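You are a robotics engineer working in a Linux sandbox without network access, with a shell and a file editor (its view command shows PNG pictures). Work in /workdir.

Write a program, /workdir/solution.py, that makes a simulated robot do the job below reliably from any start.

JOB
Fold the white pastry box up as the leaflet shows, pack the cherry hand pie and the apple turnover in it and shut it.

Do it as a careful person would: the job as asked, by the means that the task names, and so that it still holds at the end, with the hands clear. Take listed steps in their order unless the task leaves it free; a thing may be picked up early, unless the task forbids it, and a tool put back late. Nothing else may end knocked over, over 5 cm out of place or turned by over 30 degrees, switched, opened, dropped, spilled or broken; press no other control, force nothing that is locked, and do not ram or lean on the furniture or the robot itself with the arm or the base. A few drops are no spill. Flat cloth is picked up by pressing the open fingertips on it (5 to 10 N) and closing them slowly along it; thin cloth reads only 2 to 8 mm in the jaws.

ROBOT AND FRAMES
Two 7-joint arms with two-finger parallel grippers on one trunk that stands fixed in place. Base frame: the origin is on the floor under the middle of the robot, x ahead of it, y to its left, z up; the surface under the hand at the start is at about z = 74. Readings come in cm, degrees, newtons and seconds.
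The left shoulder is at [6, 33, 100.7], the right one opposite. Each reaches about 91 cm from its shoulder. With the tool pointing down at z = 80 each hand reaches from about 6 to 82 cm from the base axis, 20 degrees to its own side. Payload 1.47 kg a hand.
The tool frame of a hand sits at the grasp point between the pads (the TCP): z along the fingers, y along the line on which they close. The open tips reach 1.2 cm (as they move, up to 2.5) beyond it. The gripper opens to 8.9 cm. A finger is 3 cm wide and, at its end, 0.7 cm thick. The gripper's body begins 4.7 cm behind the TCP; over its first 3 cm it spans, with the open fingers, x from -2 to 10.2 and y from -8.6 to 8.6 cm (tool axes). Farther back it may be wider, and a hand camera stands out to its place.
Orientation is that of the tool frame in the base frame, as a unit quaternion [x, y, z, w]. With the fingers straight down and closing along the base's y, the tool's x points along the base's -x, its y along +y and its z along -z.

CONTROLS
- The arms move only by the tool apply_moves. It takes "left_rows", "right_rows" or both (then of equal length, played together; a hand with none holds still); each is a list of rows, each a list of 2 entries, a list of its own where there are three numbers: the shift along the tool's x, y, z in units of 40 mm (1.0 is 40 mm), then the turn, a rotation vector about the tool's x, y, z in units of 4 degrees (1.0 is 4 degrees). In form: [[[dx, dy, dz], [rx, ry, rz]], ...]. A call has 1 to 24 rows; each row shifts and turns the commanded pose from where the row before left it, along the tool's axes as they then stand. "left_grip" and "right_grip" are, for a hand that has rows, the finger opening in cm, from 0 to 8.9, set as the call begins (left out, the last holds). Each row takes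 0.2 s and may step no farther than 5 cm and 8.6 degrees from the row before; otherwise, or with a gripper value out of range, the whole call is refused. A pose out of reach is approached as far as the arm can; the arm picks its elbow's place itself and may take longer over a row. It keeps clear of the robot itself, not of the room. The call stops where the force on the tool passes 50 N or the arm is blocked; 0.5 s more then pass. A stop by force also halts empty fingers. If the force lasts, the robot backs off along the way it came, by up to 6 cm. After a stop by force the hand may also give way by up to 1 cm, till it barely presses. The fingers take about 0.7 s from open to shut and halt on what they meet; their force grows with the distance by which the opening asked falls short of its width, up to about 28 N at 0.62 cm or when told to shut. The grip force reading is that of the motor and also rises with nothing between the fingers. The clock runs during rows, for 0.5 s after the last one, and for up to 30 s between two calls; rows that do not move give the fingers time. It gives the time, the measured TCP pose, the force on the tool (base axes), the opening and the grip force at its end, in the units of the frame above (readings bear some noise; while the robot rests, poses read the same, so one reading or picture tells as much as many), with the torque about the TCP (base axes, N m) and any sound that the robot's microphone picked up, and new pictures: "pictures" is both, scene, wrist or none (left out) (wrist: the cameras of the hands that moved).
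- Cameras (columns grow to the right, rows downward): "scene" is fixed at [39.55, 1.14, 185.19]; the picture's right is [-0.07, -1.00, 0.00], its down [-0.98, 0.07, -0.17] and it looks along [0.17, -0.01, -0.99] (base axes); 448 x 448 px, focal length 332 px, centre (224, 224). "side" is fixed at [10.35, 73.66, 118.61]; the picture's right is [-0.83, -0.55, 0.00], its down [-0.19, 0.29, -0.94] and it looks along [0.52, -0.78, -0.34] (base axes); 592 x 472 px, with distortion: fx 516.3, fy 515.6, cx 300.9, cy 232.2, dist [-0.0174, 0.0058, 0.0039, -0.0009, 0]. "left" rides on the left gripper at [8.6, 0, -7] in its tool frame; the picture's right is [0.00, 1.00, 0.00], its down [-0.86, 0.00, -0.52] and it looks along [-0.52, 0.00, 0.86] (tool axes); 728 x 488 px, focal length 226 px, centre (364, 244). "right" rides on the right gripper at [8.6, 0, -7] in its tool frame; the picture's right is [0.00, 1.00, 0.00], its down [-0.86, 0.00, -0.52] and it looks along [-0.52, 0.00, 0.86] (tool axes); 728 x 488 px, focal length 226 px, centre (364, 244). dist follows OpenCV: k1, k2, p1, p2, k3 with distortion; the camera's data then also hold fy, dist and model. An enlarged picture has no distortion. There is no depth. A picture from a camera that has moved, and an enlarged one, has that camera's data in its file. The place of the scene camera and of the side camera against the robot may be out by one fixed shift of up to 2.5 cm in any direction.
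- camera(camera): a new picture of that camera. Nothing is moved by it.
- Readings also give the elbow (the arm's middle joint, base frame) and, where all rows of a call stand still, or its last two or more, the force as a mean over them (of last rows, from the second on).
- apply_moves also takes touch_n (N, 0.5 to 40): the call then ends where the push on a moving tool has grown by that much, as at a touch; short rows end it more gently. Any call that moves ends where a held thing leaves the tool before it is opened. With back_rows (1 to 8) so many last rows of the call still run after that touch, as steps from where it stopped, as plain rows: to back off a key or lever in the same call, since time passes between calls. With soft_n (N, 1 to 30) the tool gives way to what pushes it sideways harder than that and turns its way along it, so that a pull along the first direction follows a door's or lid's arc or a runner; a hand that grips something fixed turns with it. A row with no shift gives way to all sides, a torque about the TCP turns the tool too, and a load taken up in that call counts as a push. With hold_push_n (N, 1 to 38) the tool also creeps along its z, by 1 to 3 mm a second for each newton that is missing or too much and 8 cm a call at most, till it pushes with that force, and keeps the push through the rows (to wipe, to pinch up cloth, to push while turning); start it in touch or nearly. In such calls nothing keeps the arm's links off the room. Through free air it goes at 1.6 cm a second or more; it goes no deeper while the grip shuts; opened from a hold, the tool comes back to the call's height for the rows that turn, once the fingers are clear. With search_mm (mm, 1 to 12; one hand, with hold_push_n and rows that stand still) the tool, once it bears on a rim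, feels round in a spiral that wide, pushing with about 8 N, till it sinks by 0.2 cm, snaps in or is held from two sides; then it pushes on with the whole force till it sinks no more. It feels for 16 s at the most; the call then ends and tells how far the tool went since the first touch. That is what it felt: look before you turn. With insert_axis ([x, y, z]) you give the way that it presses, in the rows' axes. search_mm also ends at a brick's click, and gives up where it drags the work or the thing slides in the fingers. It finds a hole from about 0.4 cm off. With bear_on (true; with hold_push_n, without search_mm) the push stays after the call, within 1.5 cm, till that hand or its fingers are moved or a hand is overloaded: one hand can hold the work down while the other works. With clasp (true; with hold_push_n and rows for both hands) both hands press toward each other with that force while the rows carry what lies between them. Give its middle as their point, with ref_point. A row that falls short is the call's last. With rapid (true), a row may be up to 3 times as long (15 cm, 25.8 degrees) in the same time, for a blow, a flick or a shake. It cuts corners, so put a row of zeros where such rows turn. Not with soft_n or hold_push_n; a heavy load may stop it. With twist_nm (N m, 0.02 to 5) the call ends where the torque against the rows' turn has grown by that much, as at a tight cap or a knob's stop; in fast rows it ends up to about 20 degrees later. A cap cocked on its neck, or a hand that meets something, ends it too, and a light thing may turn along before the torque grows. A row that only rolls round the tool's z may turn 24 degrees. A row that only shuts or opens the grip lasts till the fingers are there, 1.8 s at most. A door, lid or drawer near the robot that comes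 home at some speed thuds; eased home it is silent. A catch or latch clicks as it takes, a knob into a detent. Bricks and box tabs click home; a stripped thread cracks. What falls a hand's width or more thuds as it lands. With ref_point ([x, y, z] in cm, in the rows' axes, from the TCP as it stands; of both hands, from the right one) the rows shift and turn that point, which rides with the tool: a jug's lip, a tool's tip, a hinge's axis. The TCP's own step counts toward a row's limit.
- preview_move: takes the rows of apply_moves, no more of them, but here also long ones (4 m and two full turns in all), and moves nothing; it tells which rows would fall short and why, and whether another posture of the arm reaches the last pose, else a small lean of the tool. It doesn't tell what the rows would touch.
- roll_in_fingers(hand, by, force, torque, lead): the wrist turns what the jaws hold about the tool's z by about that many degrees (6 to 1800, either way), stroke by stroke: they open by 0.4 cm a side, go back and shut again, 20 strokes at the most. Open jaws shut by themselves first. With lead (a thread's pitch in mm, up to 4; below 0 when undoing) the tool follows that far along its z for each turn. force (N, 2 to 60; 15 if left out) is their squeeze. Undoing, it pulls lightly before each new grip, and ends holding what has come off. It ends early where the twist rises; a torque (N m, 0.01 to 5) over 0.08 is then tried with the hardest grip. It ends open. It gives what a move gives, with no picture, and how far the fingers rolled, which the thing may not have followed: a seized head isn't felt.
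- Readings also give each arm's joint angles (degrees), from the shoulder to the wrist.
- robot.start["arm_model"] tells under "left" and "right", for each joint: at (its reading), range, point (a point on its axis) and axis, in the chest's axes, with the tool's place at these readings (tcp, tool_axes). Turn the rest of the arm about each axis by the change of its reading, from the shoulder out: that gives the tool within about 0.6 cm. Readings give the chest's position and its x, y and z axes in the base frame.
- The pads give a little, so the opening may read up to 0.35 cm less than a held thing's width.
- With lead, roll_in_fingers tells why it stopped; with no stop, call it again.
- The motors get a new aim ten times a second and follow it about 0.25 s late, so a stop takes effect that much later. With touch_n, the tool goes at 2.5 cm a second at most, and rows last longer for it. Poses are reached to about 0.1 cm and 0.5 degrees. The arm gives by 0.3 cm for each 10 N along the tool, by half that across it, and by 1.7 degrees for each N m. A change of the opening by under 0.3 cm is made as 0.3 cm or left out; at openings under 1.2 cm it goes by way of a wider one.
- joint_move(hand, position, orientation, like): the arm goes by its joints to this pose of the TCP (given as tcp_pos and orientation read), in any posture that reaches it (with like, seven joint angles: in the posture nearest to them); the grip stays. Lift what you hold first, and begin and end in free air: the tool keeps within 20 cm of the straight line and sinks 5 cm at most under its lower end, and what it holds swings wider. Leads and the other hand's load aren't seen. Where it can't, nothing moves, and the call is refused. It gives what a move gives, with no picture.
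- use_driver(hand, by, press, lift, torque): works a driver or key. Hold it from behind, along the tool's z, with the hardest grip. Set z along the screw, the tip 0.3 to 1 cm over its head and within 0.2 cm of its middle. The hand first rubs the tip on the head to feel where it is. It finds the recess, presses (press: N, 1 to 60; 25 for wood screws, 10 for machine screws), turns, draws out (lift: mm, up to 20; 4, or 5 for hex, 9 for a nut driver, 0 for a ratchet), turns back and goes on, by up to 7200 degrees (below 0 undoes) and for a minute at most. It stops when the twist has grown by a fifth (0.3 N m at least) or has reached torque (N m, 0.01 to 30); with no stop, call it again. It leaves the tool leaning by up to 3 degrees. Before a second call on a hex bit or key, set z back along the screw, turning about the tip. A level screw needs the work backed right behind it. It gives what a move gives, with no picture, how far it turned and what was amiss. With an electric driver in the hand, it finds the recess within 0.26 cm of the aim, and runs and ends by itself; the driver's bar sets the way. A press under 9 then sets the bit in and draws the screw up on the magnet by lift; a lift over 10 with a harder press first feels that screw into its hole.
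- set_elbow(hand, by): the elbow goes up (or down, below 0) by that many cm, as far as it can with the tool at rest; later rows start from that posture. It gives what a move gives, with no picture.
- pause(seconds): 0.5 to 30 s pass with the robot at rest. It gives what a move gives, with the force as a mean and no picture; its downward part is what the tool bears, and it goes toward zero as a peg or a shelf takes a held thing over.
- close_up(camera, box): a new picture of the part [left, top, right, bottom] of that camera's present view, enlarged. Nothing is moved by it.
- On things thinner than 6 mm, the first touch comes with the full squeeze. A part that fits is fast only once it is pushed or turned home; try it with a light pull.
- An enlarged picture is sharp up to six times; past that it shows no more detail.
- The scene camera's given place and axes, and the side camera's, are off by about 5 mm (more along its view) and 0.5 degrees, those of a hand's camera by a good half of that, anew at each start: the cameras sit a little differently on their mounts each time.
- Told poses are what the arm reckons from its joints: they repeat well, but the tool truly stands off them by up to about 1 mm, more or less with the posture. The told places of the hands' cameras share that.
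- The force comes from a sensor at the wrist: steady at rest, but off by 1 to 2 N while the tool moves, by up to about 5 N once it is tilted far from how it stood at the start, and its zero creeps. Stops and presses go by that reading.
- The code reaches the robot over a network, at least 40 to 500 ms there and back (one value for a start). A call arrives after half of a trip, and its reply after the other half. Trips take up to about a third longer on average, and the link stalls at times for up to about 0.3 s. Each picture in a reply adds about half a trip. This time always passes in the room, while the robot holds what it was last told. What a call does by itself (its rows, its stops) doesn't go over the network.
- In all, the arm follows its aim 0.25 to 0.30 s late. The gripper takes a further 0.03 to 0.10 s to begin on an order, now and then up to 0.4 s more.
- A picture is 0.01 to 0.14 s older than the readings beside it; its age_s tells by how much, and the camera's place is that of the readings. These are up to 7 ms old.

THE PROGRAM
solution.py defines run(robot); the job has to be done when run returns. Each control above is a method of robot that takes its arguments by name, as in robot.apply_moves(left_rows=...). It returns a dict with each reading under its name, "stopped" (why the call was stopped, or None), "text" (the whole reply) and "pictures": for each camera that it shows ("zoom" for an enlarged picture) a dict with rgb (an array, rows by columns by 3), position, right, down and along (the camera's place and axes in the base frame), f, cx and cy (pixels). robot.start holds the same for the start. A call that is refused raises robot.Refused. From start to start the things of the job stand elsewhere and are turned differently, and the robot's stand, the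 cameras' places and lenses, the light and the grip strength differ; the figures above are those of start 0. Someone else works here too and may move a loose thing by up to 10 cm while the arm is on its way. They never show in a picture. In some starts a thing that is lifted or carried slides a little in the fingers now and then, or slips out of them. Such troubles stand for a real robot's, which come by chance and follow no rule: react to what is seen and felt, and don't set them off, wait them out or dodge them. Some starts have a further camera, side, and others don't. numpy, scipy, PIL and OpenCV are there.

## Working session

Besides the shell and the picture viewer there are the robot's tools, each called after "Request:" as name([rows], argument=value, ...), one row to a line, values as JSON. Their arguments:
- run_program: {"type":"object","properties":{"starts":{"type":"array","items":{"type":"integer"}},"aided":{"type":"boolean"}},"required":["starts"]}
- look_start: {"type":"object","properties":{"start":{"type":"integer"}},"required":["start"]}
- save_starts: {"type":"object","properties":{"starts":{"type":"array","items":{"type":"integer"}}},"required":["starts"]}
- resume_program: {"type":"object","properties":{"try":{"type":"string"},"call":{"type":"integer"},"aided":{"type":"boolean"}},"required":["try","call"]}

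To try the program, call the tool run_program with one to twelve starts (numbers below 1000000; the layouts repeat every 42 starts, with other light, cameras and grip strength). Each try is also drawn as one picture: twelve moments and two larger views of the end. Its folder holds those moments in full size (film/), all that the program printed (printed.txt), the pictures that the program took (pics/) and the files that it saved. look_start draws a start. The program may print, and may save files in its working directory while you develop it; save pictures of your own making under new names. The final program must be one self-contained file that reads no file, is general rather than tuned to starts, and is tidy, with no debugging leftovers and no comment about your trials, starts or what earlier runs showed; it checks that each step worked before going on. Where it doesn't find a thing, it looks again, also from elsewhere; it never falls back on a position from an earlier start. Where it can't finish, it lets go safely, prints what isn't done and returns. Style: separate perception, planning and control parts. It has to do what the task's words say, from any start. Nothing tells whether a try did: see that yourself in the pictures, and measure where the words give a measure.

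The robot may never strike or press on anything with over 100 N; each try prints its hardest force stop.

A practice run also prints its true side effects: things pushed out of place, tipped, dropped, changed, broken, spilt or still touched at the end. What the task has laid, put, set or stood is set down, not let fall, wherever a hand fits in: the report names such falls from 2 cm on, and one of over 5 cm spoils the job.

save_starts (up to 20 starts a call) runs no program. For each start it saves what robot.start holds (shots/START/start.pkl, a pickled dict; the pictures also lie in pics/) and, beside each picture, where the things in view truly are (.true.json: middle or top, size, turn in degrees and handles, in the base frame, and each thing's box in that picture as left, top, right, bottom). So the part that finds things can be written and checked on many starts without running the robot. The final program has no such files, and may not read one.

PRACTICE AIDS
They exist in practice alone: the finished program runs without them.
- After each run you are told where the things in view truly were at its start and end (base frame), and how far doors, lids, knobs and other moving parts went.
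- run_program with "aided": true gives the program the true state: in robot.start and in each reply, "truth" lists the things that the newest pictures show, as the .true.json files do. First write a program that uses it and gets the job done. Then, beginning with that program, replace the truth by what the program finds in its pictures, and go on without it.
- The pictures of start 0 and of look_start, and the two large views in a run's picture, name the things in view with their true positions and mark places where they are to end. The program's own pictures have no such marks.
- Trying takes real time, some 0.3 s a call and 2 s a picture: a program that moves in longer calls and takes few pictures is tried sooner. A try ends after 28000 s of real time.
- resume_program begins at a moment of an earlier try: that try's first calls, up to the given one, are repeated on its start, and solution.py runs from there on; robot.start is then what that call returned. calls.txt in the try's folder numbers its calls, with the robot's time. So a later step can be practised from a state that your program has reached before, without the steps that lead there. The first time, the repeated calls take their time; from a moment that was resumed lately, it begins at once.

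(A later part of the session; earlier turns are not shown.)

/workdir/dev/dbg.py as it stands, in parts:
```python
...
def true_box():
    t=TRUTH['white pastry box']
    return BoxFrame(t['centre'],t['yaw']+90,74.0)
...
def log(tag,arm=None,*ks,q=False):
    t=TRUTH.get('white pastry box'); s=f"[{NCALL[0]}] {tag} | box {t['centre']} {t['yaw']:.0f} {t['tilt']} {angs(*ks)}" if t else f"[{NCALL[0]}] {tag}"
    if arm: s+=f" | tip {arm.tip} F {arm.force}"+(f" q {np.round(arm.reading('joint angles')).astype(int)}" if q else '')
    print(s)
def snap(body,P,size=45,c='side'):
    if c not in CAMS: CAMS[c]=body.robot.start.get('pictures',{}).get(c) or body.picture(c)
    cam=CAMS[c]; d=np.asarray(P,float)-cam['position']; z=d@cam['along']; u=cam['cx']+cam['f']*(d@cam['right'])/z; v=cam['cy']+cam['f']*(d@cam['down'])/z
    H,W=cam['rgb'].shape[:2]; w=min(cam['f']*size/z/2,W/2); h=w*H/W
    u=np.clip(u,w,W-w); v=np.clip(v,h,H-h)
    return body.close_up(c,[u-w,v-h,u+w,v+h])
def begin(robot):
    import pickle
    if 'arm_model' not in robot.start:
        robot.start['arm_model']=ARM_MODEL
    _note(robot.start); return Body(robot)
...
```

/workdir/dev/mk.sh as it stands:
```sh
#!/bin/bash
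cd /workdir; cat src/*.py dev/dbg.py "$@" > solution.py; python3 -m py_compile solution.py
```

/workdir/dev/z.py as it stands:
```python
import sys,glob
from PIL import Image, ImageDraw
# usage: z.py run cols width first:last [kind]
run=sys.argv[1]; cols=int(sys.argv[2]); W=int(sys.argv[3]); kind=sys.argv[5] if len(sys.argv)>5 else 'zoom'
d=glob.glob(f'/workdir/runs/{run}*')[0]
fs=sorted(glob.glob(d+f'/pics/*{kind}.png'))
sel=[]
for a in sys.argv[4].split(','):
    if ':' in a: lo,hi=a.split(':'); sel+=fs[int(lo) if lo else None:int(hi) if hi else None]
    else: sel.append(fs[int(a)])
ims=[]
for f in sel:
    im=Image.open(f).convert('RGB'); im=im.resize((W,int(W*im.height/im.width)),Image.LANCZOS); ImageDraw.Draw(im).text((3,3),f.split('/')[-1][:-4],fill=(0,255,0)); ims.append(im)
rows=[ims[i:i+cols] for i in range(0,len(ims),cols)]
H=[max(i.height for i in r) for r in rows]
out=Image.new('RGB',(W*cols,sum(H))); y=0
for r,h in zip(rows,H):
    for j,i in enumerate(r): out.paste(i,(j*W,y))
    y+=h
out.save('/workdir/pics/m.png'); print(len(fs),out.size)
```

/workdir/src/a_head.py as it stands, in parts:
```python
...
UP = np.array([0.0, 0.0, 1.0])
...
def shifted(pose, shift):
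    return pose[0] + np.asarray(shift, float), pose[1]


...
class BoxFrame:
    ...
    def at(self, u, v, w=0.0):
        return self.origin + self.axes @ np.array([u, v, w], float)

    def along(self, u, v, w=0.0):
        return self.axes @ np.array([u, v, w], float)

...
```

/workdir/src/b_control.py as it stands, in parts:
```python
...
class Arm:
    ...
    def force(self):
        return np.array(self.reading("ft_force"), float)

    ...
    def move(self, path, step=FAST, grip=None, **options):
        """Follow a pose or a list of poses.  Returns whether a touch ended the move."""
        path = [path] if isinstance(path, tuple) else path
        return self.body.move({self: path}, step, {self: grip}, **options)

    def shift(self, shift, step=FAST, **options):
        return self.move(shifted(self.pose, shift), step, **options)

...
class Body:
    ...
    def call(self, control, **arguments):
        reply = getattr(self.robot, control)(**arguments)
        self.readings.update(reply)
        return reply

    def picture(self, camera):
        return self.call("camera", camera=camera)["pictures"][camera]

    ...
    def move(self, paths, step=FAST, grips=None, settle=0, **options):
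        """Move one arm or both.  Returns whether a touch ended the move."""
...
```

Request:
resume_program(try="025_start4", call=320, aided=true)

```text
start 4: the program ran to its end; ended at 724 s after 28 calls; force stops 0; side effects: pie box lid is still touched; picture: runs/026_start4/film.png
truly, at the start (base frame, cm): white pastry box middle [57.3, 5.6, 74.1], turned 1.0 degrees; cherry hand pie middle [65.4, 49.8, 75.0], turned 150.0 degrees; white pastry box inside top [57.3, 5.7, 74.2], turned 1.0 degrees; apple turnover middle [78.4, -24.9, 75.0], turned -129.0 degrees
truly, at the end (base frame, cm): white pastry box middle [47.4, -9.8, 74.1], turned 0.0 degrees; cherry hand pie middle [65.4, 49.8, 75.0], turned 150.0 degrees; apple turnover middle [78.4, -24.9, 75.0], turned -129.0 degrees; white pastry box front wall middle [47.4, -18.8, 76.8], turned to 89.5 degrees (shut 90.0, open 0.0); white pastry box wall top middle [47.4, -18.6, 79.5], turned to 91.1 degrees (shut 90.0, open 0.0); white pastry box inner wall middle [47.4, -18.3, 76.8], turned to 88.1 degrees (shut 90.0, open 0.0); white pastry box lid flap middle [47.4, -15.8, 86.6], turned to 98.7 degrees (shut 90.0, open 0.0); white pastry box lid middle [47.5, -7.7, 84.1], turned to 62.9 degrees (shut 90.0, open 0.0); white pastry box right lid wing middle [55.9, -9.2, 82.5], turned to 98.8 degrees (shut 90.0, open 0.0); white pastry box left lid wing middle [38.7, -9.1, 82.5], turned to 89.4 degrees (shut 90.0, open 0.0); white pastry box right side middle [56.6, -9.9, 76.8], turned to 89.8 degrees (shut 90.0, open 0.0); white pastry box left side middle [38.3, -9.8, 76.8], turned to 89.9 degrees (shut 90.0, open 0.0); white pastry box back wall middle [47.5, -0.6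, 76.8], turned to 84.8 degrees (shut 90.0, open 0.0); white pastry box right back ear middle [53.7, -1.2, 76.8], turned to 90.2 degrees (shut 90.0, open 0.0); white pastry box left back ear middle [41.3, -1.1, 76.8], turned to 90.3 degrees (shut 90.0, open 0.0)
truly, parts that move: white pastry box inner wall turns from 90 (shut) to 0 (open) degrees: 88.1 at the start, 88.1 to 88.1 on the way, 88.1 at the end; white pastry box wall top turns from 90 (shut) to 0 (open) degrees: 91.1 at the start, 91.1 to 91.1 on the way, 91.1 at the end; white pastry box front wall turns from 90 (shut) to 0 (open) degrees: 90.4 at the start, 89.5 to 90.4 on the way, 89.5 at the end; white pastry box right front ear turns from 90 (shut) to 0 (open) degrees: 90 at the start, 89.6 to 90 on the way, 89.6 at the end; white pastry box right side turns from 90 (shut) to 0 (open) degrees: 89.9 at the start, 89.8 to 89.9 on the way, 89.8 at the end; white pastry box left side turns from 90 (shut) to 0 (open) degrees: 89.9 at the start, 89.9 to 89.9 on the way, 89.9 at the end; white pastry box right back ear turns from 90 (shut) to 0 (open) degrees: 95.9 at the start, 90.2 to 95.9 on the way, 90.2 at the end; white pastry box left back ear turns from 90 (shut) to 0 (open) degrees: 95.3 at the start, 90.3 to 95.3 on the way, 90.3 at the end
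[1] start | box [47.5, -9.8, 74.1] 0 0 LS=90 LBE=95 RBE=96 WT=91 LID=-2 FL=99 LW=89 RW=99 | tip [47.43 22.9  76.93] F [ 0.7 -0.6 -1.2]
[8] 70 | box [47.4, -9.8, 74.1] 0 0 LS=90 RBE=96 WT=91 BW=65 LID=7 FL=99 LW=89 RW=99 | tip [47.42  7.16 91.56] F [ 0.5 -0.5 -1.2]
[10] 90 | box [47.5, -9.8, 74.2] 0 0 LS=90 RBE=96 WT=91 BW=86 LID=8 FL=99 LW=89 RW=99 | tip [47.51 -0.18 92.73] F [ 0.3 -0.3 -1.1]
[12] lid 30 | box [47.4, -9.8, 74.2] 0 0 LS=90 RBE=96 WT=91 BW=91 LID=29 FL=99 LW=89 RW=99 | tip [47.47 -5.38 89.35] F [ 0.5 -0.4 -0.4]
[14] lid 50 | box [47.5, -9.9, 74.1] 0 0 LS=90 RBE=96 WT=91 BW=91 LID=49 FL=99 LW=89 RW=99 | tip [47.46 -8.56 86.81] F [ 0.  -0.7  0.1]
[16] lid 65 | box [47.5, -9.8, 74.1] 0 0 LS=90 RBE=96 WT=91 BW=91 LID=64 FL=99 LW=89 RW=99 | tip [ 47.6  -10.24  84.28] F [ 0.4 -0.4 -0.2]
[18] lid 75 | box [47.4, -9.9, 74.1] 0 0 LS=90 RBE=96 WT=91 BW=90 LID=74 FL=99 LW=89 RW=99 | tip [ 47.41 -13.82  82.96] F [ 0.4 -0.7  0. ]
[20] lid 83 | box [47.4, -9.8, 74.1] 0 0 LS=90 RBE=96 WT=91 BW=90 LID=82 FL=99 LW=89 RW=99 | tip [ 47.49 -14.24  81.46] F [ 0.3 -0.5 -0.3]
[22] lid 90 | box [47.4, -9.8, 74.1] 0 0 LS=90 RBE=96 WT=91 BW=90 LID=89 FL=99 LW=89 RW=99 | tip [ 47.56 -14.21  79.95] F [ 0.  -0.8  0. ]
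[24] press | box [47.4, -9.8, 74.1] 0 0 LS=90 RBE=96 WT=91 BW=90 LID=91 FL=99 LW=89 RW=99 | tip [ 47.59 -14.23  79.55] F [ 0.4 -0.8  0. ]
[26] rel | box [47.4, -9.8, 74.1] 0 0 LS=90 RBE=90 WT=91 BW=85 LID=63 FL=99 LW=89 RW=99 | tip [ 47.56 -12.3   87.59] F [ 0.7 -0.9 -0.6]
[28] later | box [47.4, -9.8, 74.1] 0 0 LS=90 RBE=90 WT=91 BW=85 LID=63 FL=99 LW=89 RW=99 | tip [ 47.56 -12.32  87.61] F [ 0.6 -0.9 -0.7]
```

```bash
cd /workdir && python3 dev/z.py 026 3 520 -7,-6,-5,-4,-3,-2 && ls start0/pics && cat runs/026_start4/calls.txt | tail -30
```

```text
11 (1560, 836)
000_left.json
000_left.png
000_right.json
000_right.png
000_scene.json
000_scene.png
000_side.json
000_side.png
319 660.3 s apply_moves
320 661.9 s apply_moves
321 662.3 s camera
322 664.2 s apply_moves
323 668.3 s apply_moves
324 670.0 s apply_moves
325 675.9 s apply_moves
326 678.7 s apply_moves
327 679.2 s camera
328 679.9 s close_up
329 685.1 s apply_moves
330 685.6 s close_up
331 689.5 s apply_moves
332 690.0 s close_up
333 693.3 s apply_moves
334 693.7 s close_up
335 696.5 s apply_moves
336 697.0 s close_up
337 700.2 s apply_moves
338 700.7 s close_up
339 703.1 s apply_moves
340 703.6 s close_up
341 706.0 s apply_moves
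342 706.5 s close_up
343 708.1 s apply_moves
344 708.7 s close_up
345 711.7 s apply_moves
346 712.1 s close_up
347 723.4 s pause
348 724.0 s close_up
```

View /workdir/pics/m.png

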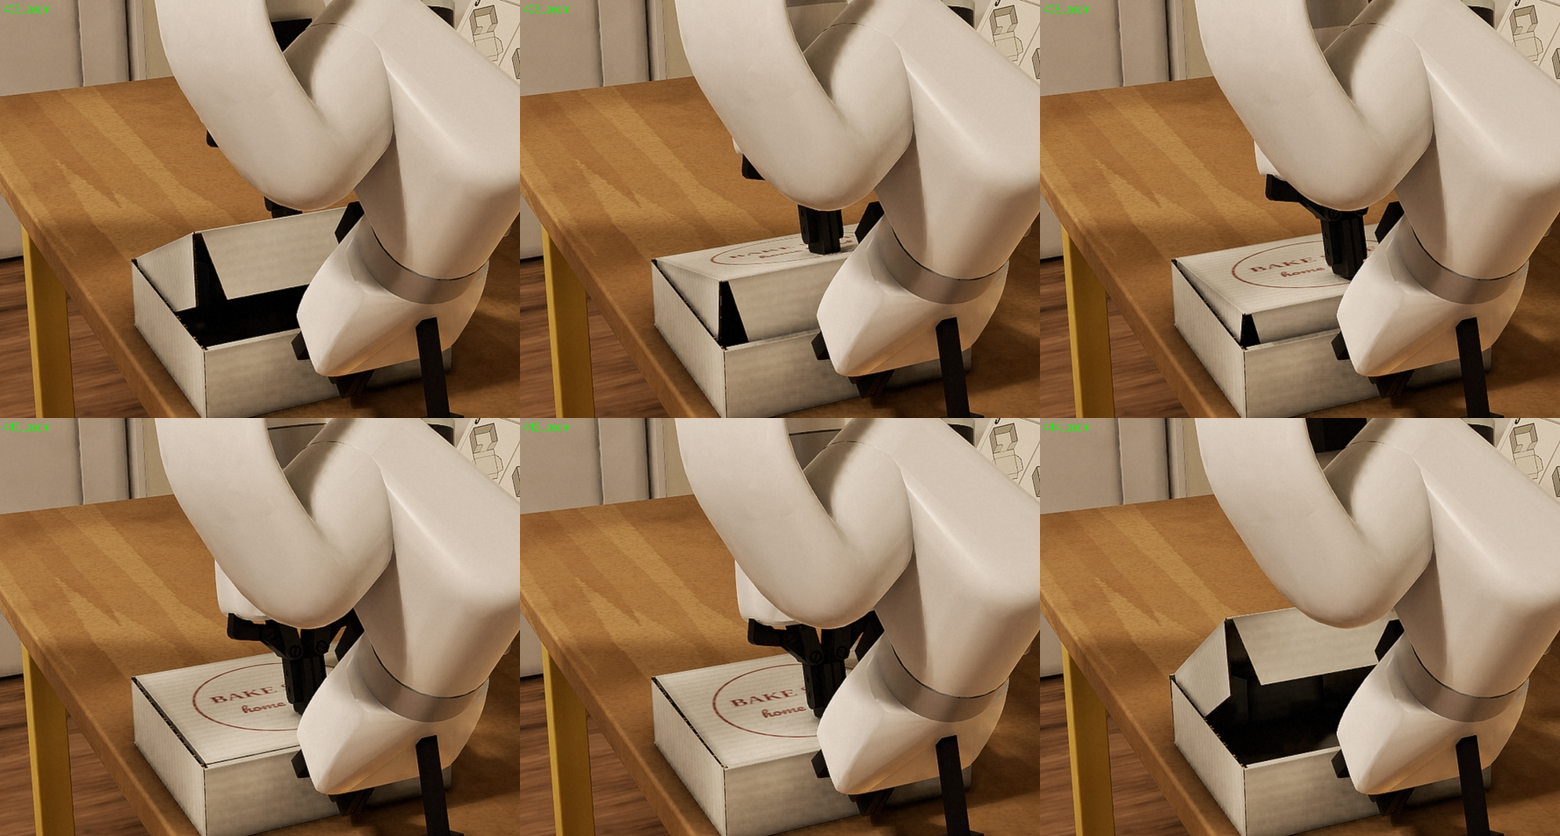

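```bash
cd /workdir && cat > dev/e22.py <<'EOF'
def run(robot):
    b=begin(robot); b.picture('scene'); B=true_box(); F,L=b.right,b.left; V=B.at(0,0,5)
    K=('BW','LID','FL','LW','RW','LBE','RBE','WT','LS')
    log('start',L,*K)
    for i in range(5):
        t=L.move(shifted(L.pose,-0.25*UP),0.1,settle=2); snap(b,V,30); log('press',L,*K); print(b.readings['text'][-300:] if i==0 else '')
        if abs(L.force[2])>8: break
    b.call('pause',seconds=20); snap(b,V,40); log('later',L,*K)
    L.shift(B.along(0,0,2),0.5); snap(b,V,40); log('rel',L,*K)
    L.shift(B.along(0,2,8),1.0); snap(b,V,40); log('rel',L,*K)
    L.shift(B.along(0,20,8),1.0); snap(b,V,40); log('rel',L,*K)
EOF
dev/mk.sh dev/e22.py
```

```text
(no output)
```

Request:
resume_program(try="026_start4", call=344, aided=true)

```text
start 4: the program ran to its end; ended at 753 s after 16 calls; force stops 0; side effects: none; picture: runs/027_start4/film.png
truly, at the start (base frame, cm): white pastry box middle [57.3, 5.6, 74.1], turned 1.0 degrees; cherry hand pie middle [65.4, 49.8, 75.0], turned 150.0 degrees; white pastry box inside top [57.3, 5.7, 74.2], turned 1.0 degrees; apple turnover middle [78.4, -24.9, 75.0], turned -129.0 degrees
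truly, at the end (base frame, cm): white pastry box middle [47.5, -9.8, 74.1], turned -1.0 degrees; cherry hand pie middle [65.4, 49.8, 75.0], turned 150.0 degrees; apple turnover middle [78.4, -24.9, 75.0], turned -129.0 degrees; white pastry box front wall middle [47.4, -18.8, 76.8], turned to 89.5 degrees (shut 90.0, open 0.0); white pastry box wall top middle [47.4, -18.6, 79.5], turned to 91.1 degrees (shut 90.0, open 0.0); white pastry box inner wall middle [47.4, -18.3, 76.8], turned to 88.2 degrees (shut 90.0, open 0.0); white pastry box lid flap middle [47.4, -16.3, 85.6], turned to 98.8 degrees (shut 90.0, open 0.0); white pastry box lid middle [47.5, -8.0, 83.6], turned to 65.8 degrees (shut 90.0, open 0.0); white pastry box right side middle [56.6, -9.9, 76.8], turned to 89.8 degrees (shut 90.0, open 0.0); white pastry box left side middle [38.4, -9.7, 76.8], turned to 89.8 degrees (shut 90.0, open 0.0); white pastry box right lid wing middle [55.9, -9.4, 82.0], turned to 98.8 degrees (shut 90.0, open 0.0); white pastry box left lid wing middle [38.7, -9.3, 81.9], turned to 89.4 degrees (shut 90.0, open 0.0); white pastry box back wall middle [47.6, -0.6, 76.8], turned to 85.3 degrees (shut 90.0, open 0.0); white pastry box right back ear middle [53.8, -1.2, 76.8], turned to 90.2 degrees (shut 90.0, open 0.0); white pastry box left back ear middle [41.3, -1.1, 76.8], turned to 90.4 degrees (shut 90.0, open 0.0); leaflet middle [89.7, 13.3, 87.3], turned -89.0 degrees
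truly, parts that move: white pastry box inner wall turns from 90 (shut) to 0 (open) degrees: 88.1 at the start, 88.1 to 88.2 on the way, 88.2 at the end; white pastry box wall top turns from 90 (shut) to 0 (open) degrees: 91.1 at the start, 91.1 to 91.1 on the way, 91.1 at the end; white pastry box front wall turns from 90 (shut) to 0 (open) degrees: 89.9 at the start, 89.5 to 89.9 on the way, 89.5 at the end; white pastry box lid flap turns from 90 (shut) to 0 (open) degrees: 99 at the start, 98.7 to 101 on the way, 98.8 at the end; white pastry box right front ear turns from 90 (shut) to 0 (open) degrees: 89.6 at the start, 89.6 to 89.6 on the way, 89.6 at the end; white pastry box right side turns from 90 (shut) to 0 (open) degrees: 89.9 at the start, 89.8 to 89.9 on the way, 89.8 at the end; white pastry box left side turns from 90 (shut) to 0 (open) degrees: 89.9 at the start, 89.8 to 89.9 on the way, 89.8 at the end; white pastry box lid turns from 90 (shut) to 0 (open) degrees: -2 at the start, -2 to 91.8 on the way, 65.8 at the end
[1] start | box [47.4, -9.8, 74.1] 0 0 LS=90 RBE=96 WT=91 BW=90 LID=91 FL=99 LW=89 RW=99 | tip [ 47.56 -14.21  79.55] F [ 0.6 -0.7 -0.1]
[4] press | box [47.5, -9.8, 74.1] 0 0 LS=90 WT=91 BW=90 LID=92 FL=99 LW=89 RW=99 | tip [ 47.53 -14.27  79.44] F [-0.1 -0.5  2.2]
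3.16 times; it has an f, cx and cy of its own
[6] press | box [47.5, -9.8, 74.1] 0 0 LS=90 WT=91 BW=91 LID=92 FL=99 LW=89 RW=99 | tip [ 47.53 -14.27  79.41] F [-1.6  1.2  7.1]

[8] press | box [47.5, -9.8, 74.1] 0 0 LS=90 WT=91 BW=91 LID=92 FL=99 LW=89 RW=99 | tip [ 47.53 -14.28  79.4 ] F [-2.7  2.5 10.1]

[10] later | box [47.5, -9.9, 74.1] -1 0 LS=90 RBE=96 WT=91 BW=91 LID=92 FL=101 LW=89 RW=99 | tip [ 47.56 -14.31  79.37] F [-1.9  1.8  9.5]
[12] rel | box [47.5, -9.8, 74.1] -1 0 LS=90 RBE=96 WT=91 BW=89 LID=87 FL=99 LW=89 RW=99 | tip [ 47.52 -14.23  80.75] F [ 0.3 -0.9 -0.3]
[14] rel | box [47.5, -9.8, 74.1] -1 0 LS=90 RBE=90 WT=91 BW=85 LID=66 FL=99 LW=89 RW=99 | tip [ 47.58 -12.19  88.79] F [ 0.1 -0.9 -0.5]
[16] rel | box [47.5, -9.8, 74.1] -1 0 LS=90 RBE=90 WT=91 BW=85 LID=66 FL=99 LW=89 RW=99 | tip [47.53  7.93 96.66] F [ 0.  -0.7 -0.2]
```

```bash
cd /workdir && cat dev/e15.py dev/e16.py dev/e17.py && cat dev/top.py dev/util.py && ls runs/02[0-4]*/ && for r in 019 020 021 022 023 024; do echo $r; head -3 runs/${r}_start4/printed.txt | cut -c1-200; wc -l runs/${r}_start4/calls.txt; done
```

```text
def hold(arm,P,axes,N=15,h=88):
    arm.travel(pose_at(P+0.6*UP,axes),h,grip=0); arm.bear(N)
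def carry(b,F,B,T):
    g=lambda X:(X.at(0,-8.75,5),aim(-UP,X.u))
    F.travel(shifted(g(B),5*UP),86,grip=4); F.move(g(B),2); F.set_grip(0); F.move(g(T),1.5); F.set_grip(3); F.shift(6*UP)
def run(robot):
    b=begin(robot); b.picture('scene'); B=true_box(); F,L=b.right,b.left
    L.shift(B.along(-5,25,3))
    carry(b,F,B,BoxFrame((47.8,-12),90,74)); b.picture('scene'); B=true_box(); log('moved'); V=B.at(0,20,4)
    hold(F,B.at(12,22),aim(-UP,-B.v),15); b.picture('scene'); B=true_box(); log('hold',F,q=True)
    def lift(a): return fold_pose(B.at(LID_HALF_U,26,CARD/2),B.u,2*LID_HALF_U+WING_HEIGHT,a,20,1)
    L.travel(shifted(lift(0),-1.5*B.u),88); log('L at',L,q=True)
    L.move([shifted(lift(a),0.15*B.u) for a in sweep(0,52,2)],1.0,settle=2); snap(b,V,55); log('T',L,q=True)
    L.move([lift(a) for a in sweep(52,0,3)],1.5); L.shift(-2*B.u); F.shift(9*UP); F.shift(-6*B.v); b.picture('scene'); log('released',F); B=true_box()
    hold(L,B.at(-2,27),aim(leaning(B.v,20),B.v),15,86); b.picture('scene'); B=true_box(); log('hold',L,q=True)
    def f(a): return fold_pose(B.at(LID_HALF_U,21.5,CARD/2),-B.u,WING_HEIGHT,a,0,-1,depth=1.2)
    F.travel(shifted(f(19),1.5*B.u),86)
    F.move([f(a) for a in sweep(19,172,6)],1.0,settle=2); snap(b,V,45); log('far',F)
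    F.move([f(a) for a in sweep(172,75,10)],1.5); F.shift(7*UP); b.picture('scene'); log('rel',F)
    L.shift(10*UP); L.shift(B.along(-12,6,0))
    hold(F,B.at(1,18),aim(leaning(-B.v,20),-B.v),15,86); b.picture('scene'); log('hold',F,q=True); B=true_box()
    def n(a): return fold_pose(B.at(-LID_HALF_U,26,CARD/2),B.u,WING_HEIGHT,a,20,1,depth=1.3)
    L.travel(shifted(n(0),-1.5*B.u),86)
    L.move([shifted(n(a),0.15*B.u) for a in sweep(0,60,5)]+[n(a) for a in sweep(66,172,6)],1.0,settle=2); snap(b,V,45); log('near',L)
    L.move([n(a) for a in sweep(172,75,10)],1.5); L.shift(9*UP); F.shift(10*UP); b.picture('scene'); log('rel',L); B=true_box()
    carry(b,F,B,BoxFrame((40.8,-12),90,74)); b.picture('scene'); B=true_box(); log('moved')
    hold(F,B.at(2,19),aim(leaning(-B.v,20),-B.v),15,86); b.picture('scene'); log('hold',F,q=True); B=true_box()
    def p(a,u): return fold_pose(B.at(u,LID_V+LID_LENGTH,CARD/2),-B.v,FLAP_HEIGHT,a,20,-1,depth=1.3)
    L.travel(shifted(p(0,-6.4),1.5*B.v),86); log('L at',L,q=True)
    L.move([shifted(p(a,-6.4),-0.15*B.v) for a in sweep(0,50,5)]+[p(55,-3)]+[p(a,-1) for a in sweep(60,172,6)],1.0,settle=2); snap(b,V,45); log('flap',L)
    L.move([p(a,-1) for a in sweep(172,75,10)],1.5); L.shift(9*UP); F.shift(10*UP); b.picture('scene'); log('rel',L); B=true_box()
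    carry(b,F,B,BoxFrame((47,-12),90,74)); snap(b,V,55); log('moved')
def hold(arm,P,axes,N=15,h=88):
    arm.travel(pose_at(P+1.0*UP,axes),h,grip=0); arm.bear(N)
def carry(b,F,B,T):
    g=lambda X:(X.at(0,-8.75,5),aim(-UP,X.u))
    F.move(F.route(shifted(g(B),5*UP),86),grip=4); F.move(g(B),2); F.set_grip(0); F.move(g(T),1.5); F.set_grip(3); F.shift(6*UP)
def run(robot):
    b=begin(robot); b.picture('scene'); B=true_box(); F,L=b.right,b.left
    L.shift(B.along(0,12,14))
    carry(b,F,B,BoxFrame((41.2,-20),90,74)); b.picture('scene'); B=true_box(); log('moved'); V=B.at(0,20,4)
    hold(L,B.at(-1,28),aim(leaning(B.v,20),B.v),15,86); b.picture('scene'); B=true_box(); log('hold',L,q=True)
    def f(a): return fold_pose(B.at(LID_HALF_U,21.5,CARD/2),-B.u,WING_HEIGHT,a,0,-1,depth=1.2,floor=74.1)
    F.travel(shifted(f(10),1.0*B.u),86)
    F.move([shifted(f(a),-0.1*B.u) for a in sweep(10,40,3)]+[f(a) for a in sweep(45,172,6)],1.0,settle=8); snap(b,V,45); log('far',F)
    F.move([f(a) for a in sweep(172,75,10)],1.5); F.shift(7*UP); b.picture('scene'); log('rel',F)
    L.shift(10*UP); L.shift(B.along(-6,12,0))
    hold(F,B.at(2,20),aim(leaning(-B.v,10),B.u),15,86); b.picture('scene'); log('hold',F,q=True); B=true_box()
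    def n(a): return fold_pose(B.at(-LID_HALF_U,27.5,CARD/2),B.u,WING_HEIGHT,a,20,1,depth=1.3)
    L.travel(shifted(n(0),-1.5*B.u),86); log('L at',L,q=True)
    L.move([shifted(n(a),0.15*B.u) for a in sweep(0,60,5)]+[n(a) for a in sweep(66,172,6)],1.0,settle=8); snap(b,V,45); log('near',L)
    L.move([n(a) for a in sweep(172,75,10)],1.5); L.shift(9*UP); b.picture('scene'); log('rel',L); B=true_box()
    def p(a,u): return fold_pose(B.at(u,LID_V+LID_LENGTH,CARD/2),-B.v,FLAP_HEIGHT,a,20,-1,depth=1.3)
    L.travel(shifted(p(0,-6.4),1.5*B.v),86); log('L at',L,q=True)
    L.move([shifted(p(a,-6.4),-0.15*B.v) for a in sweep(0,50,5)]+[p(55,-3)]+[p(a,-1) for a in sweep(60,172,6)],1.0,settle=8); snap(b,V,45); log('flap',L)
    L.move([p(a,-1) for a in sweep(172,75,10)],1.5); L.shift(9*UP); F.shift(10*UP); b.picture('scene'); log('rel',L); B=true_box()
    carry(b,F,B,BoxFrame((47,-12),90,74)); snap(b,V,55); log('moved')
def hold(arm,P,axes,N=15,h=88):
    arm.travel(pose_at(P+1.0*UP,axes),h,grip=0); arm.bear(N)
def carry(b,F,B,T):
    g=lambda X:(X.at(0,-8.75,5),aim(-UP,X.u))
    F.move(F.route(shifted(g(B),5*UP),86),grip=4); F.move(g(B),2); F.set_grip(0); F.move(g(T),1.5); F.set_grip(3); F.shift(6*UP)
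def run(robot):
    b=begin(robot); b.picture('scene'); B=true_box(); F,L=b.right,b.left; V=B.at(0,20,4)
    def p(a,u): return fold_pose(B.at(u,LID_V+LID_LENGTH,CARD/2),-B.v,FLAP_HEIGHT,a,np.interp(a,[90,140],[20,0]),-1,depth=1.3)
    L.travel(shifted(p(0,-7.3),1.5*B.v),86); log('L at',L,q=True)
    L.move([shifted(p(a,-7.3),-0.15*B.v) for a in sweep(0,50,5)]+[p(55,-3)]+[p(a,-1) for a in sweep(60,172,6)],1.0,settle=8); snap(b,V,45); log('flap',L)
    L.move([p(a,-1) for a in sweep(172,75,10)],1.5); L.shift(9*UP); F.shift(10*UP); b.picture('scene'); log('rel',L); B=true_box()
    carry(b,F,B,BoxFrame((47,-10),90,74)); snap(b,V,55); log('moved'); B=true_box(); V=B.at(0,8,8)
    hold(L,B.at(0,12.8),aim(leaning(B.v,20),B.u),12,88)
    c=UP; grip=(B.at(-HALF_U,-2,4.6), aim(-(c*cosd(30)-B.v*sind(30)),-B.v))
    F.move(F.route(shifted(grip,5*c),88),grip=4); F.move(grip,1.5); F.set_grip(0); log('pinch',F,q=True); print(F.gap)
    ax=np.cross(-B.v,UP); H=B.at(0,HALF_V,CARD/2)
    F.move([swung(grip,H,ax,a) for a in sweep(0,42,4)],1.2,settle=10); snap(b,V,55); log('T',F,q=True)
    F.move([swung(grip,H,ax,a) for a in sweep(42,20,4)],1.5); L.shift(B.along(0,4,14)); F.move([swung(grip,H,ax,a) for a in sweep(20,0,4)],1.5)
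    F.set_grip(3); F.shift(7*c); snap(b,V,55); log('after T',F)
import sys; sys.path.insert(0,'/workdir/dev')
from util import *
def top(c,res=0.25):
    xs=np.arange(120,0,-res); ys=np.arange(80,-80,-res); X,Y=np.meshgrid(xs,ys,indexing='ij')
    uv=(proj(c,np.stack([X,Y,np.full_like(X,74.1)],-1))-0.5).astype(np.float32)
    im=cv2.remap(np.ascontiguousarray(c['rgb']),uv[...,0],uv[...,1],cv2.INTER_LINEAR)
    for x in range(0,121,20): cv2.line(im,(0,int((120-x)/res)),(im.shape[1],int((120-x)/res)),(0,255,255),1); cv2.putText(im,str(x),(0,int((120-x)/res)-2),0,0.4,(0,255,0))
    for y in range(-80,81,20): cv2.line(im,(int((80-y)/res),0),(int((80-y)/res),im.shape[0]),(0,255,255),1)
    return im
if __name__=='__main__':
    ims=[]
    for s in map(int,sys.argv[1:]):
        st=pickle.load(open(f'/workdir/shots/{s}/start.pkl','rb')); im=top(st['pictures']['scene'],0.4); cv2.putText(im,f'#{s}',(40,20),0,0.7,(255,0,0),2); ims.append(im)
    while len(ims)%5: ims.append(ims[0]*0)
    Image.fromarray(np.vstack([np.hstack(ims[i:i+5]) for i in range(0,len(ims),5)])).save('/workdir/pics/m.png')
import json, pickle, numpy as np, cv2
from PIL import Image
def loadpic(base):
    c=json.load(open(base+'.json')); c['rgb']=np.array(Image.open(base+'.png').convert('RGB')); return c
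def proj(c,P):
    P=np.asarray(P,float)-np.array(c['position'])
    z=P@np.array(c['along']); x=P@np.array(c['right'])/z; y=P@np.array(c['down'])/z
    if 'dist' in c and c['dist'] is not None:
        k1,k2,p1,p2,k3=c['dist'][:5]; r2=x*x+y*y; g=1+k1*r2+k2*r2*r2+k3*r2**3
        x,y=x*g+2*p1*x*y+p2*(r2+2*x*x), y*g+p1*(r2+2*y*y)+2*p2*x*y
    return np.stack([c['cx']+c['f']*x, c['cy']+c.get('fy',c['f'])*y],-1)
def rect(c,centre,yaw,xr,yr,res,z):
    xs=np.arange(xr[0],xr[1],res); ys=np.arange(yr[1],yr[0],-res)
    X,Y=np.meshgrid(xs,ys); a=np.radians(yaw)
    P=np.stack([centre[0]+X*np.cos(a)-Y*np.sin(a),centre[1]+X*np.sin(a)+Y*np.cos(a),np.full_like(X,z)],-1)
    uv=(proj(c,P)-0.5).astype(np.float32)
    return cv2.remap(c['rgb'],uv[...,0],uv[...,1],cv2.INTER_CUBIC)
runs/020_start4/:
calls.txt
film
film.png
pics
printed.txt
solution.py

runs/021_start4/:
calls.txt
film
film.png
pics
printed.txt
solution.py

runs/022_start4/:
calls.txt
film
film.png
pics
printed.txt
solution.py

runs/023_start4/:
calls.txt
film
film.png
pics
printed.txt
solution.py

runs/024_start4/:
calls.txt
film
film.png
pics
printed.txt
solution.py
019
[9] moved | box [47.9, -12.0, 74.1] 0 0 LS=90 RS=90 LFE=90 RFE=90 LBE=77 FW=90 WT=94 IW=85 BW=2 LID=-2
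[12] hold | box [48.0, -11.9, 74.3] 0 1 LS=90 RS=90 LFE=90 LBE=77 RBE=79 WT=94 | tip [59.99 10.16 74.16] F [-4.4 -4.  14.8] q [ 46  60 -13  61  12  61 123]
[13] L at | box [48.0, -11.9, 74.3] 0 1 LS=90 RS=90 RFE=90 LBE=77 RBE=79 IW=85 | tip [32.2  14.09 71.77] F [ 0.6 -0.2 -0.2] q [ 11   5  20 159 -95  12 125]
244 runs/019_start4/calls.txt
020
[9] moved | box [41.2, -20.0, 74.1] 0 0 LS=90 RS=90 LFE=90 LBE=77 RBE=79 FW=90 WT=92 IW=87 LID=-2
[13] hold | box [41.4, -20.1, 74.2] 0 1 LS=90 RS=90 LFE=90 LBE=77 FW=90 WT=92 IW=87 RW=10 | tip [40.39  7.79 74.61] F [-3.   3.8 14.8] q [ 51  12 -17 143  56  24  73]
[19] far | box [41.2, -20.2, 74.2] 0 1 LS=90 RS=90 LBE=77 RBE=79 FW=90 WT=92 IW=87 RW=172 | tip [48.23  1.5  74.68] F [ 0.4 -0.3  3.8]
270 runs/020_start4/calls.txt
021
[3] L at | box [41.4, -19.9, 74.2] -1 1 LS=90 RS=90 LBE=77 RBE=79 FW=90 WT=92 IW=87 LW=93 RW=99 | tip [34.79 18.81 72.29] F [ 0.1 -1.2  0.2] q [ 45   4 -22 159  64  22  51]
[7] flap | box [41.4, -19.9, 74.2] -1 1 LS=90 RS=90 LBE=77 RBE=79 FW=90 WT=92 IW=87 FL=171 LW=93 RW=99 | tip [40.84  9.97 74.68] F [ 0.5 -0.9  1.8]
[11] rel | box [41.4, -19.9, 74.1] -1 0 LS=90 RS=90 LBE=77 RBE=79 FW=90 WT=92 IW=87 FL=99 LW=93 RW=99 | tip [41.   13.98 85.63] F [ 0.4 -1.2 -0.4]
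299 runs/021_start4/calls.txt
022
[7] L at | box [41.5, -19.8, 74.1] -1 0 LS=90 RS=90 LFE=90 LBE=77 RBE=79 FW=90 WT=92 IW=87 FL=99 LW=93 | tip [34.82 14.13 71.82] F [ 0.6 -0.8 -0.3] q [ 54   8 -23 155  71  22  53]
[11] 60 | box [41.6, -19.8, 74.1] -1 0 LS=89 LBE=77 RBE=80 WT=92 BW=0 LID=9 FL=99 RW=99 | tip [41.77  1.45 91.35] F [ 0.4 -0.4 -0.3]
Traceback (most recent call last):
293 runs/022_start4/calls.txt
023
[9] pinch | box [47.3, -9.9, 74.1] 0 0 LS=90 RS=90 LFE=90 LBE=77 RBE=79 FW=90 WT=91 IW=88 BW=2 LID=-2 FL=99 LW=90 | tip [38.6  14.71 76.48] F [-0.2  1.7 -1.3] q [ 106  -30  -98  157   20   15 -103]
0.2
[13] T | box [47.6, -10.3, 75.1] 1 6 LS=88 LBE=82 RBE=82 WT=82 BW=25 LID=44 FL=99 LW=90 | tip [38.63  3.72 89.13] F [ 0.   1.6 -2.7]
333 runs/023_start4/calls.txt
024
[10] ear -1 | box [47.2, -9.9, 74.1] 0 0 LS=90 LBE=166 RBE=79 WT=91 BW=1 LID=-2 FL=99 LW=93 RW=99 | tip [40.61 -4.34 77.15] F [ 0.6 -0.5  0.3]
[13] rel | box [47.2, -9.9, 74.1] 0 0 LS=90 LBE=95 RBE=79 WT=91 BW=1 LID=-2 FL=99 LW=93 RW=99 | tip [41.37  0.99 83.09] F [ 0.4 -0.8  0.2]
[17] ear 1 | box [47.2, -9.9, 74.1] 0 0 LS=90 LBE=95 RBE=168 WT=91 BW=1 LID=-2 FL=99 LW=93 RW=99 | tip [53.83 -4.39 77.16] F [-0.2 -0.5  0.4]
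315 runs/024_start4/calls.txt
```

```bash
cd /workdir && ls runs/004_start4/pics | head -30; ls runs/002_start0/pics runs/003_start0/pics | head -70; ls pics
```

```text
000_left.json
000_left.png
000_right.json
000_right.png
000_scene.json
000_scene.png
000_side.json
000_side.png
003_zoom.json
003_zoom.png
006_zoom.json
006_zoom.png
008_zoom.json
008_zoom.png
011_zoom.json
011_zoom.png
012_zoom.json
012_zoom.png
013_zoom.json
013_zoom.png
016_zoom.json
016_zoom.png
runs/002_start0/pics:
000_left.json
000_left.png
000_right.json
000_right.png
000_scene.json
000_scene.png
000_side.json
000_side.png
001_zoom.json
001_zoom.png
002_zoom.json
002_zoom.png
003_zoom.json
003_zoom.png

runs/003_start0/pics:
000_left.json
000_left.png
000_right.json
000_right.png
000_scene.json
000_scene.png
000_side.json
000_side.png
001_zoom.json
001_zoom.png
002_zoom.json
002_zoom.png
003_zoom.json
003_zoom.png
004_zoom.json
004_zoom.png
005_zoom.json
005_zoom.png
006_zoom.json
006_zoom.png
007_zoom.json
007_zoom.png
008_zoom.json
008_zoom.png
009_zoom.json
009_zoom.png
010_zoom.json
010_zoom.png
011_zoom.json
011_zoom.png
012_zoom.json
012_zoom.png
013_zoom.json
013_zoom.png
014_zoom.json
014_zoom.png
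015_zoom.json
015_zoom.png
016_zoom.json
016_zoom.png
017_zoom.json
017_zoom.png
018_zoom.json
018_zoom.png
019_zoom.json
019_zoom.png
blank_scene.png
leaf_scene.png
leaf_side.png
m.png
mosaic0.png
mosaic10.png
rect0.png
```

View /workdir/pics/rect0.png

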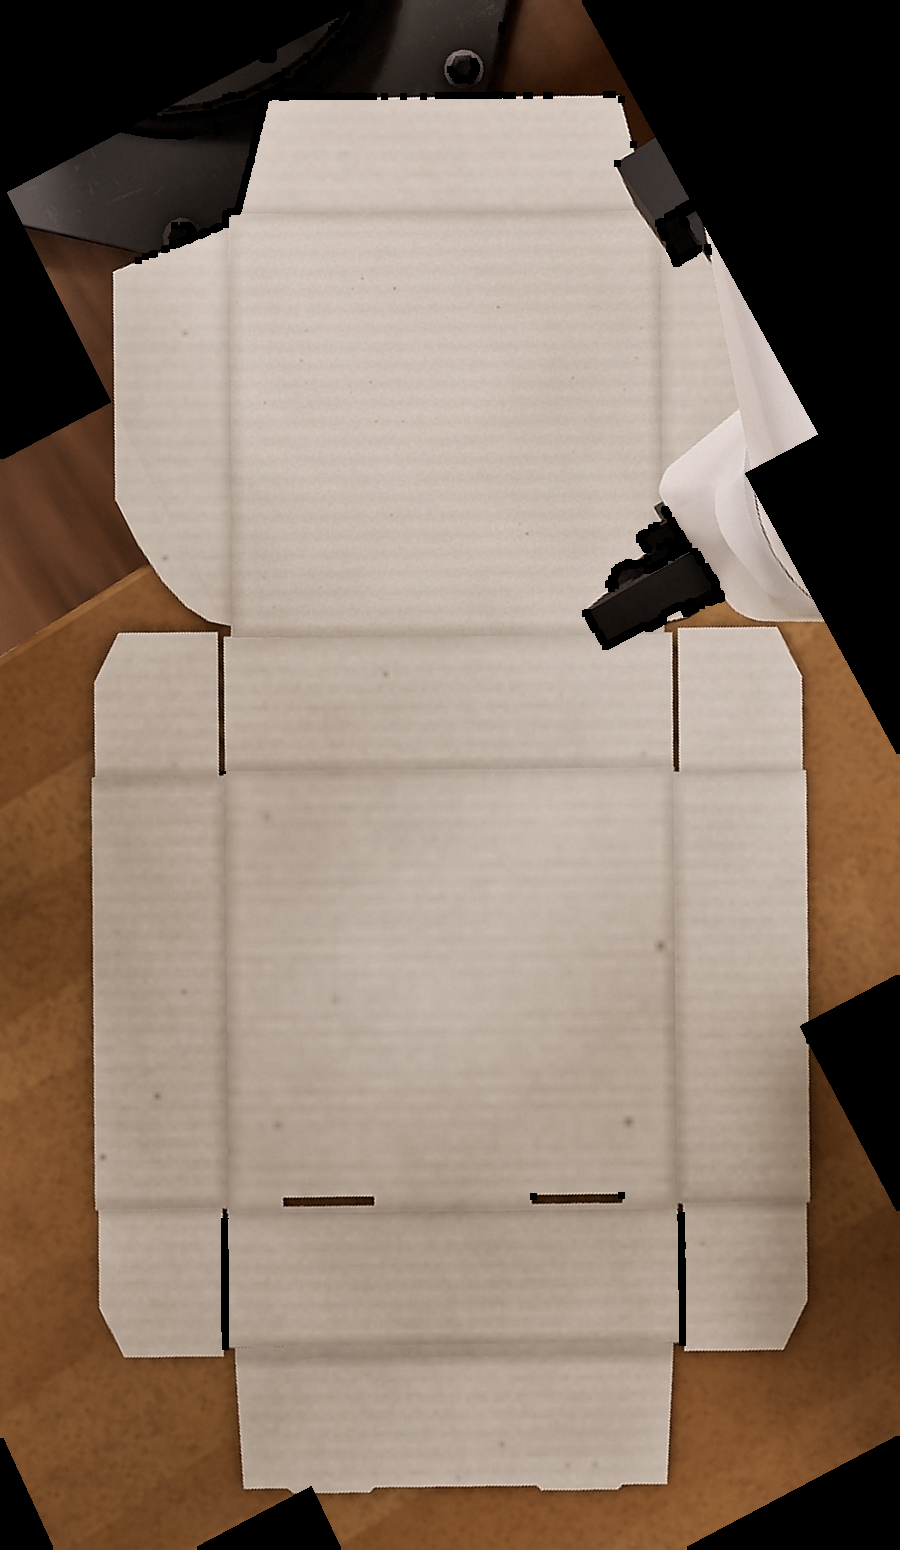

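View /workdir/pics/leaf_side.png

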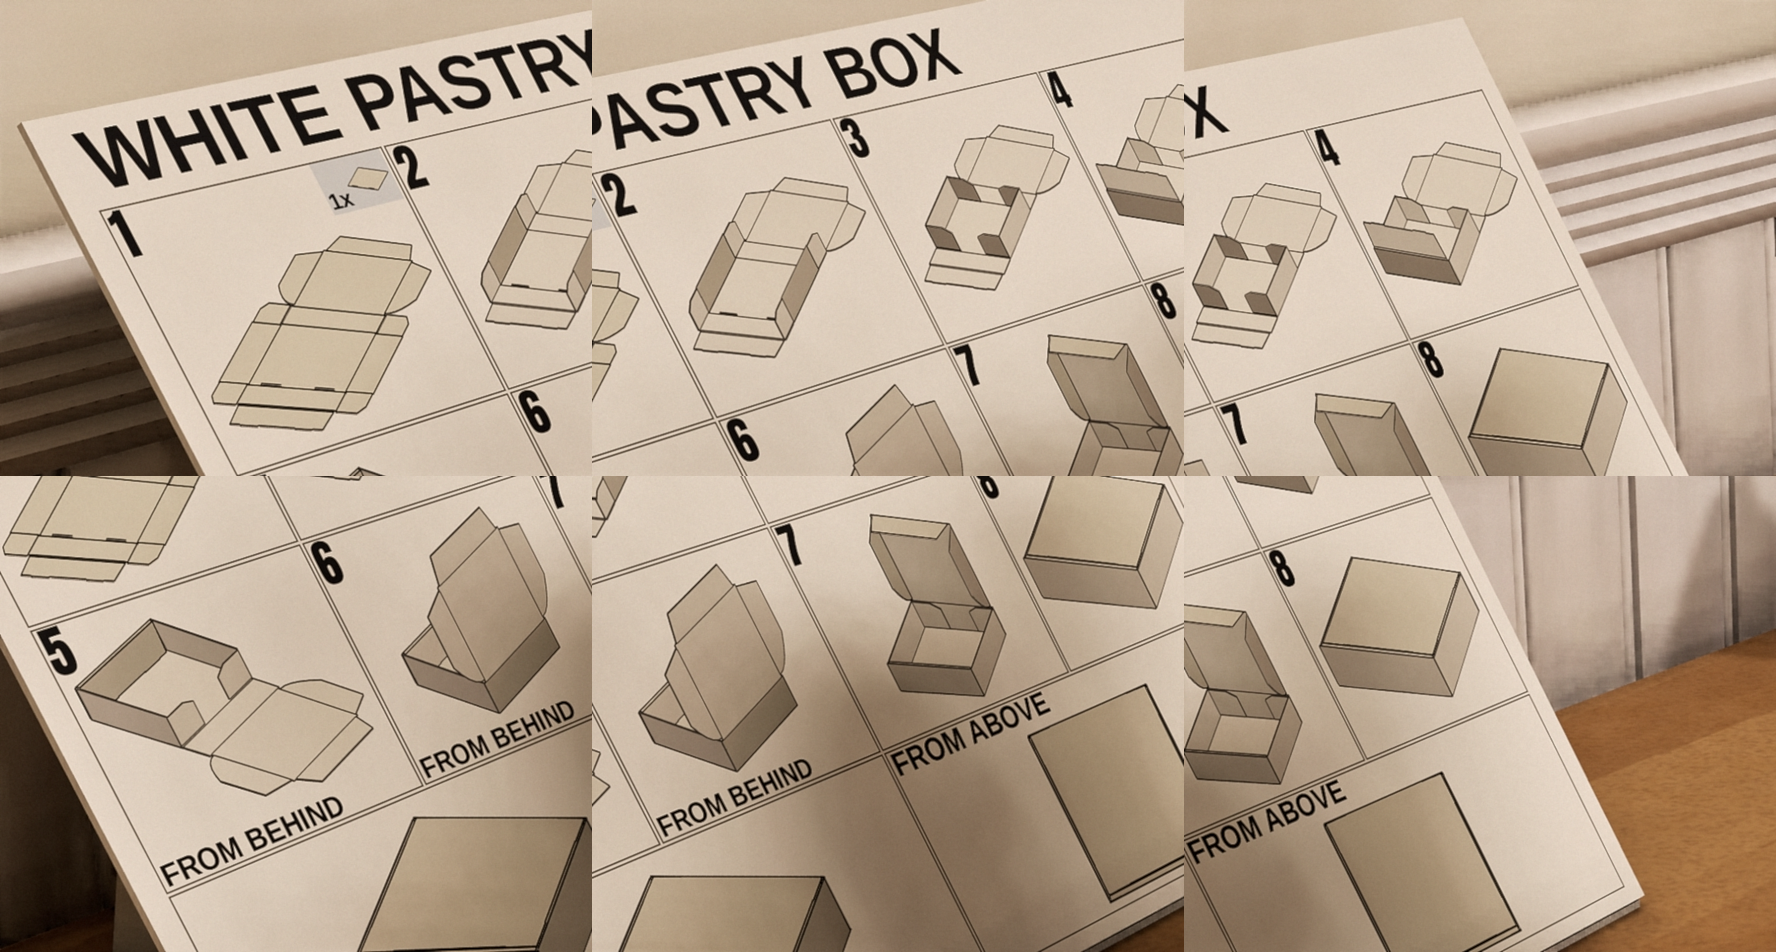

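```bash
cd /workdir && cat runs/021_start4/printed.txt | cut -c1-150; sed -n '262,290p' runs/021_start4/calls.txt | tr '\n' ';'
```

```text
[3] L at | box [41.4, -19.9, 74.2] -1 1 LS=90 RS=90 LBE=77 RBE=79 FW=90 WT=92 IW=87 LW=93 RW=99 | tip [34.79 18.81 72.29] F [ 0.1 -1.2  0.2] q [ 45   
[7] flap | box [41.4, -19.9, 74.2] -1 1 LS=90 RS=90 LBE=77 RBE=79 FW=90 WT=92 IW=87 FL=171 LW=93 RW=99 | tip [40.84  9.97 74.68] F [ 0.5 -0.9  1.8]
[11] rel | box [41.4, -19.9, 74.1] -1 0 LS=90 RS=90 LBE=77 RBE=79 FW=90 WT=92 IW=87 FL=99 LW=93 RW=99 | tip [41.   13.98 85.63] F [ 0.4 -1.2 -0.4]
[18] moved | box [47.1, -9.9, 74.1] 0 0 LS=90 RS=90 LBE=77 RBE=79 FW=90 WT=91 IW=88 LID=-2 FL=99 LW=93 RW=99
[24] pinch | box [47.2, -10.2, 74.3] 0 1 LS=89 RS=90 LBE=77 RBE=79 FW=90 WT=91 IW=88 FL=99 LW=93 RW=99 | tip [ 38.06 -10.65  76.52] F [0.9 0.1 0. ] q 
0.2
[26] T | box [47.1, -8.1, 80.0] -2 38 LS=89 RS=86 LFE=89 LBE=84 RBE=81 FW=87 WT=51 IW=69 BW=33 LID=5 LW=93 RW=99 | tip [37.99 -6.96 82.1 ] F [-1.2 -3.
[32] after T | box [47.1, -10.1, 74.1] 0 0 LS=90 LFE=89 LBE=77 RBE=79 FW=86 WT=51 IW=69 BW=7 LID=-2 FL=99 LW=93 RW=99 | tip [ 37.88 -10.68  83.51] F [
262 534.0 s apply_moves;263 538.5 s apply_moves;264 539.0 s close_up;265 542.4 s apply_moves;266 544.1 s apply_moves;267 544.7 s camera;268 545.4 s camera;269 550.0 s apply_moves;270 551.7 s apply_moves;271 557.5 s apply_moves;272 563.9 s apply_moves;273 564.3 s camera;274 565.0 s close_up;275 568.5 s apply_moves;276 570.1 s apply_moves;277 571.8 s apply_moves;278 572.3 s camera;279 575.7 s apply_moves;280 577.3 s apply_moves;281 578.9 s apply_moves;282 581.5 s apply_moves;283 582.9 s apply_moves;284 584.4 s apply_moves;285 584.9 s close_up;286 589.5 s apply_moves;287 591.2 s apply_moves;288 593.0 s apply_moves;289 597.0 s apply_moves;290 598.8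 s apply_moves;
```

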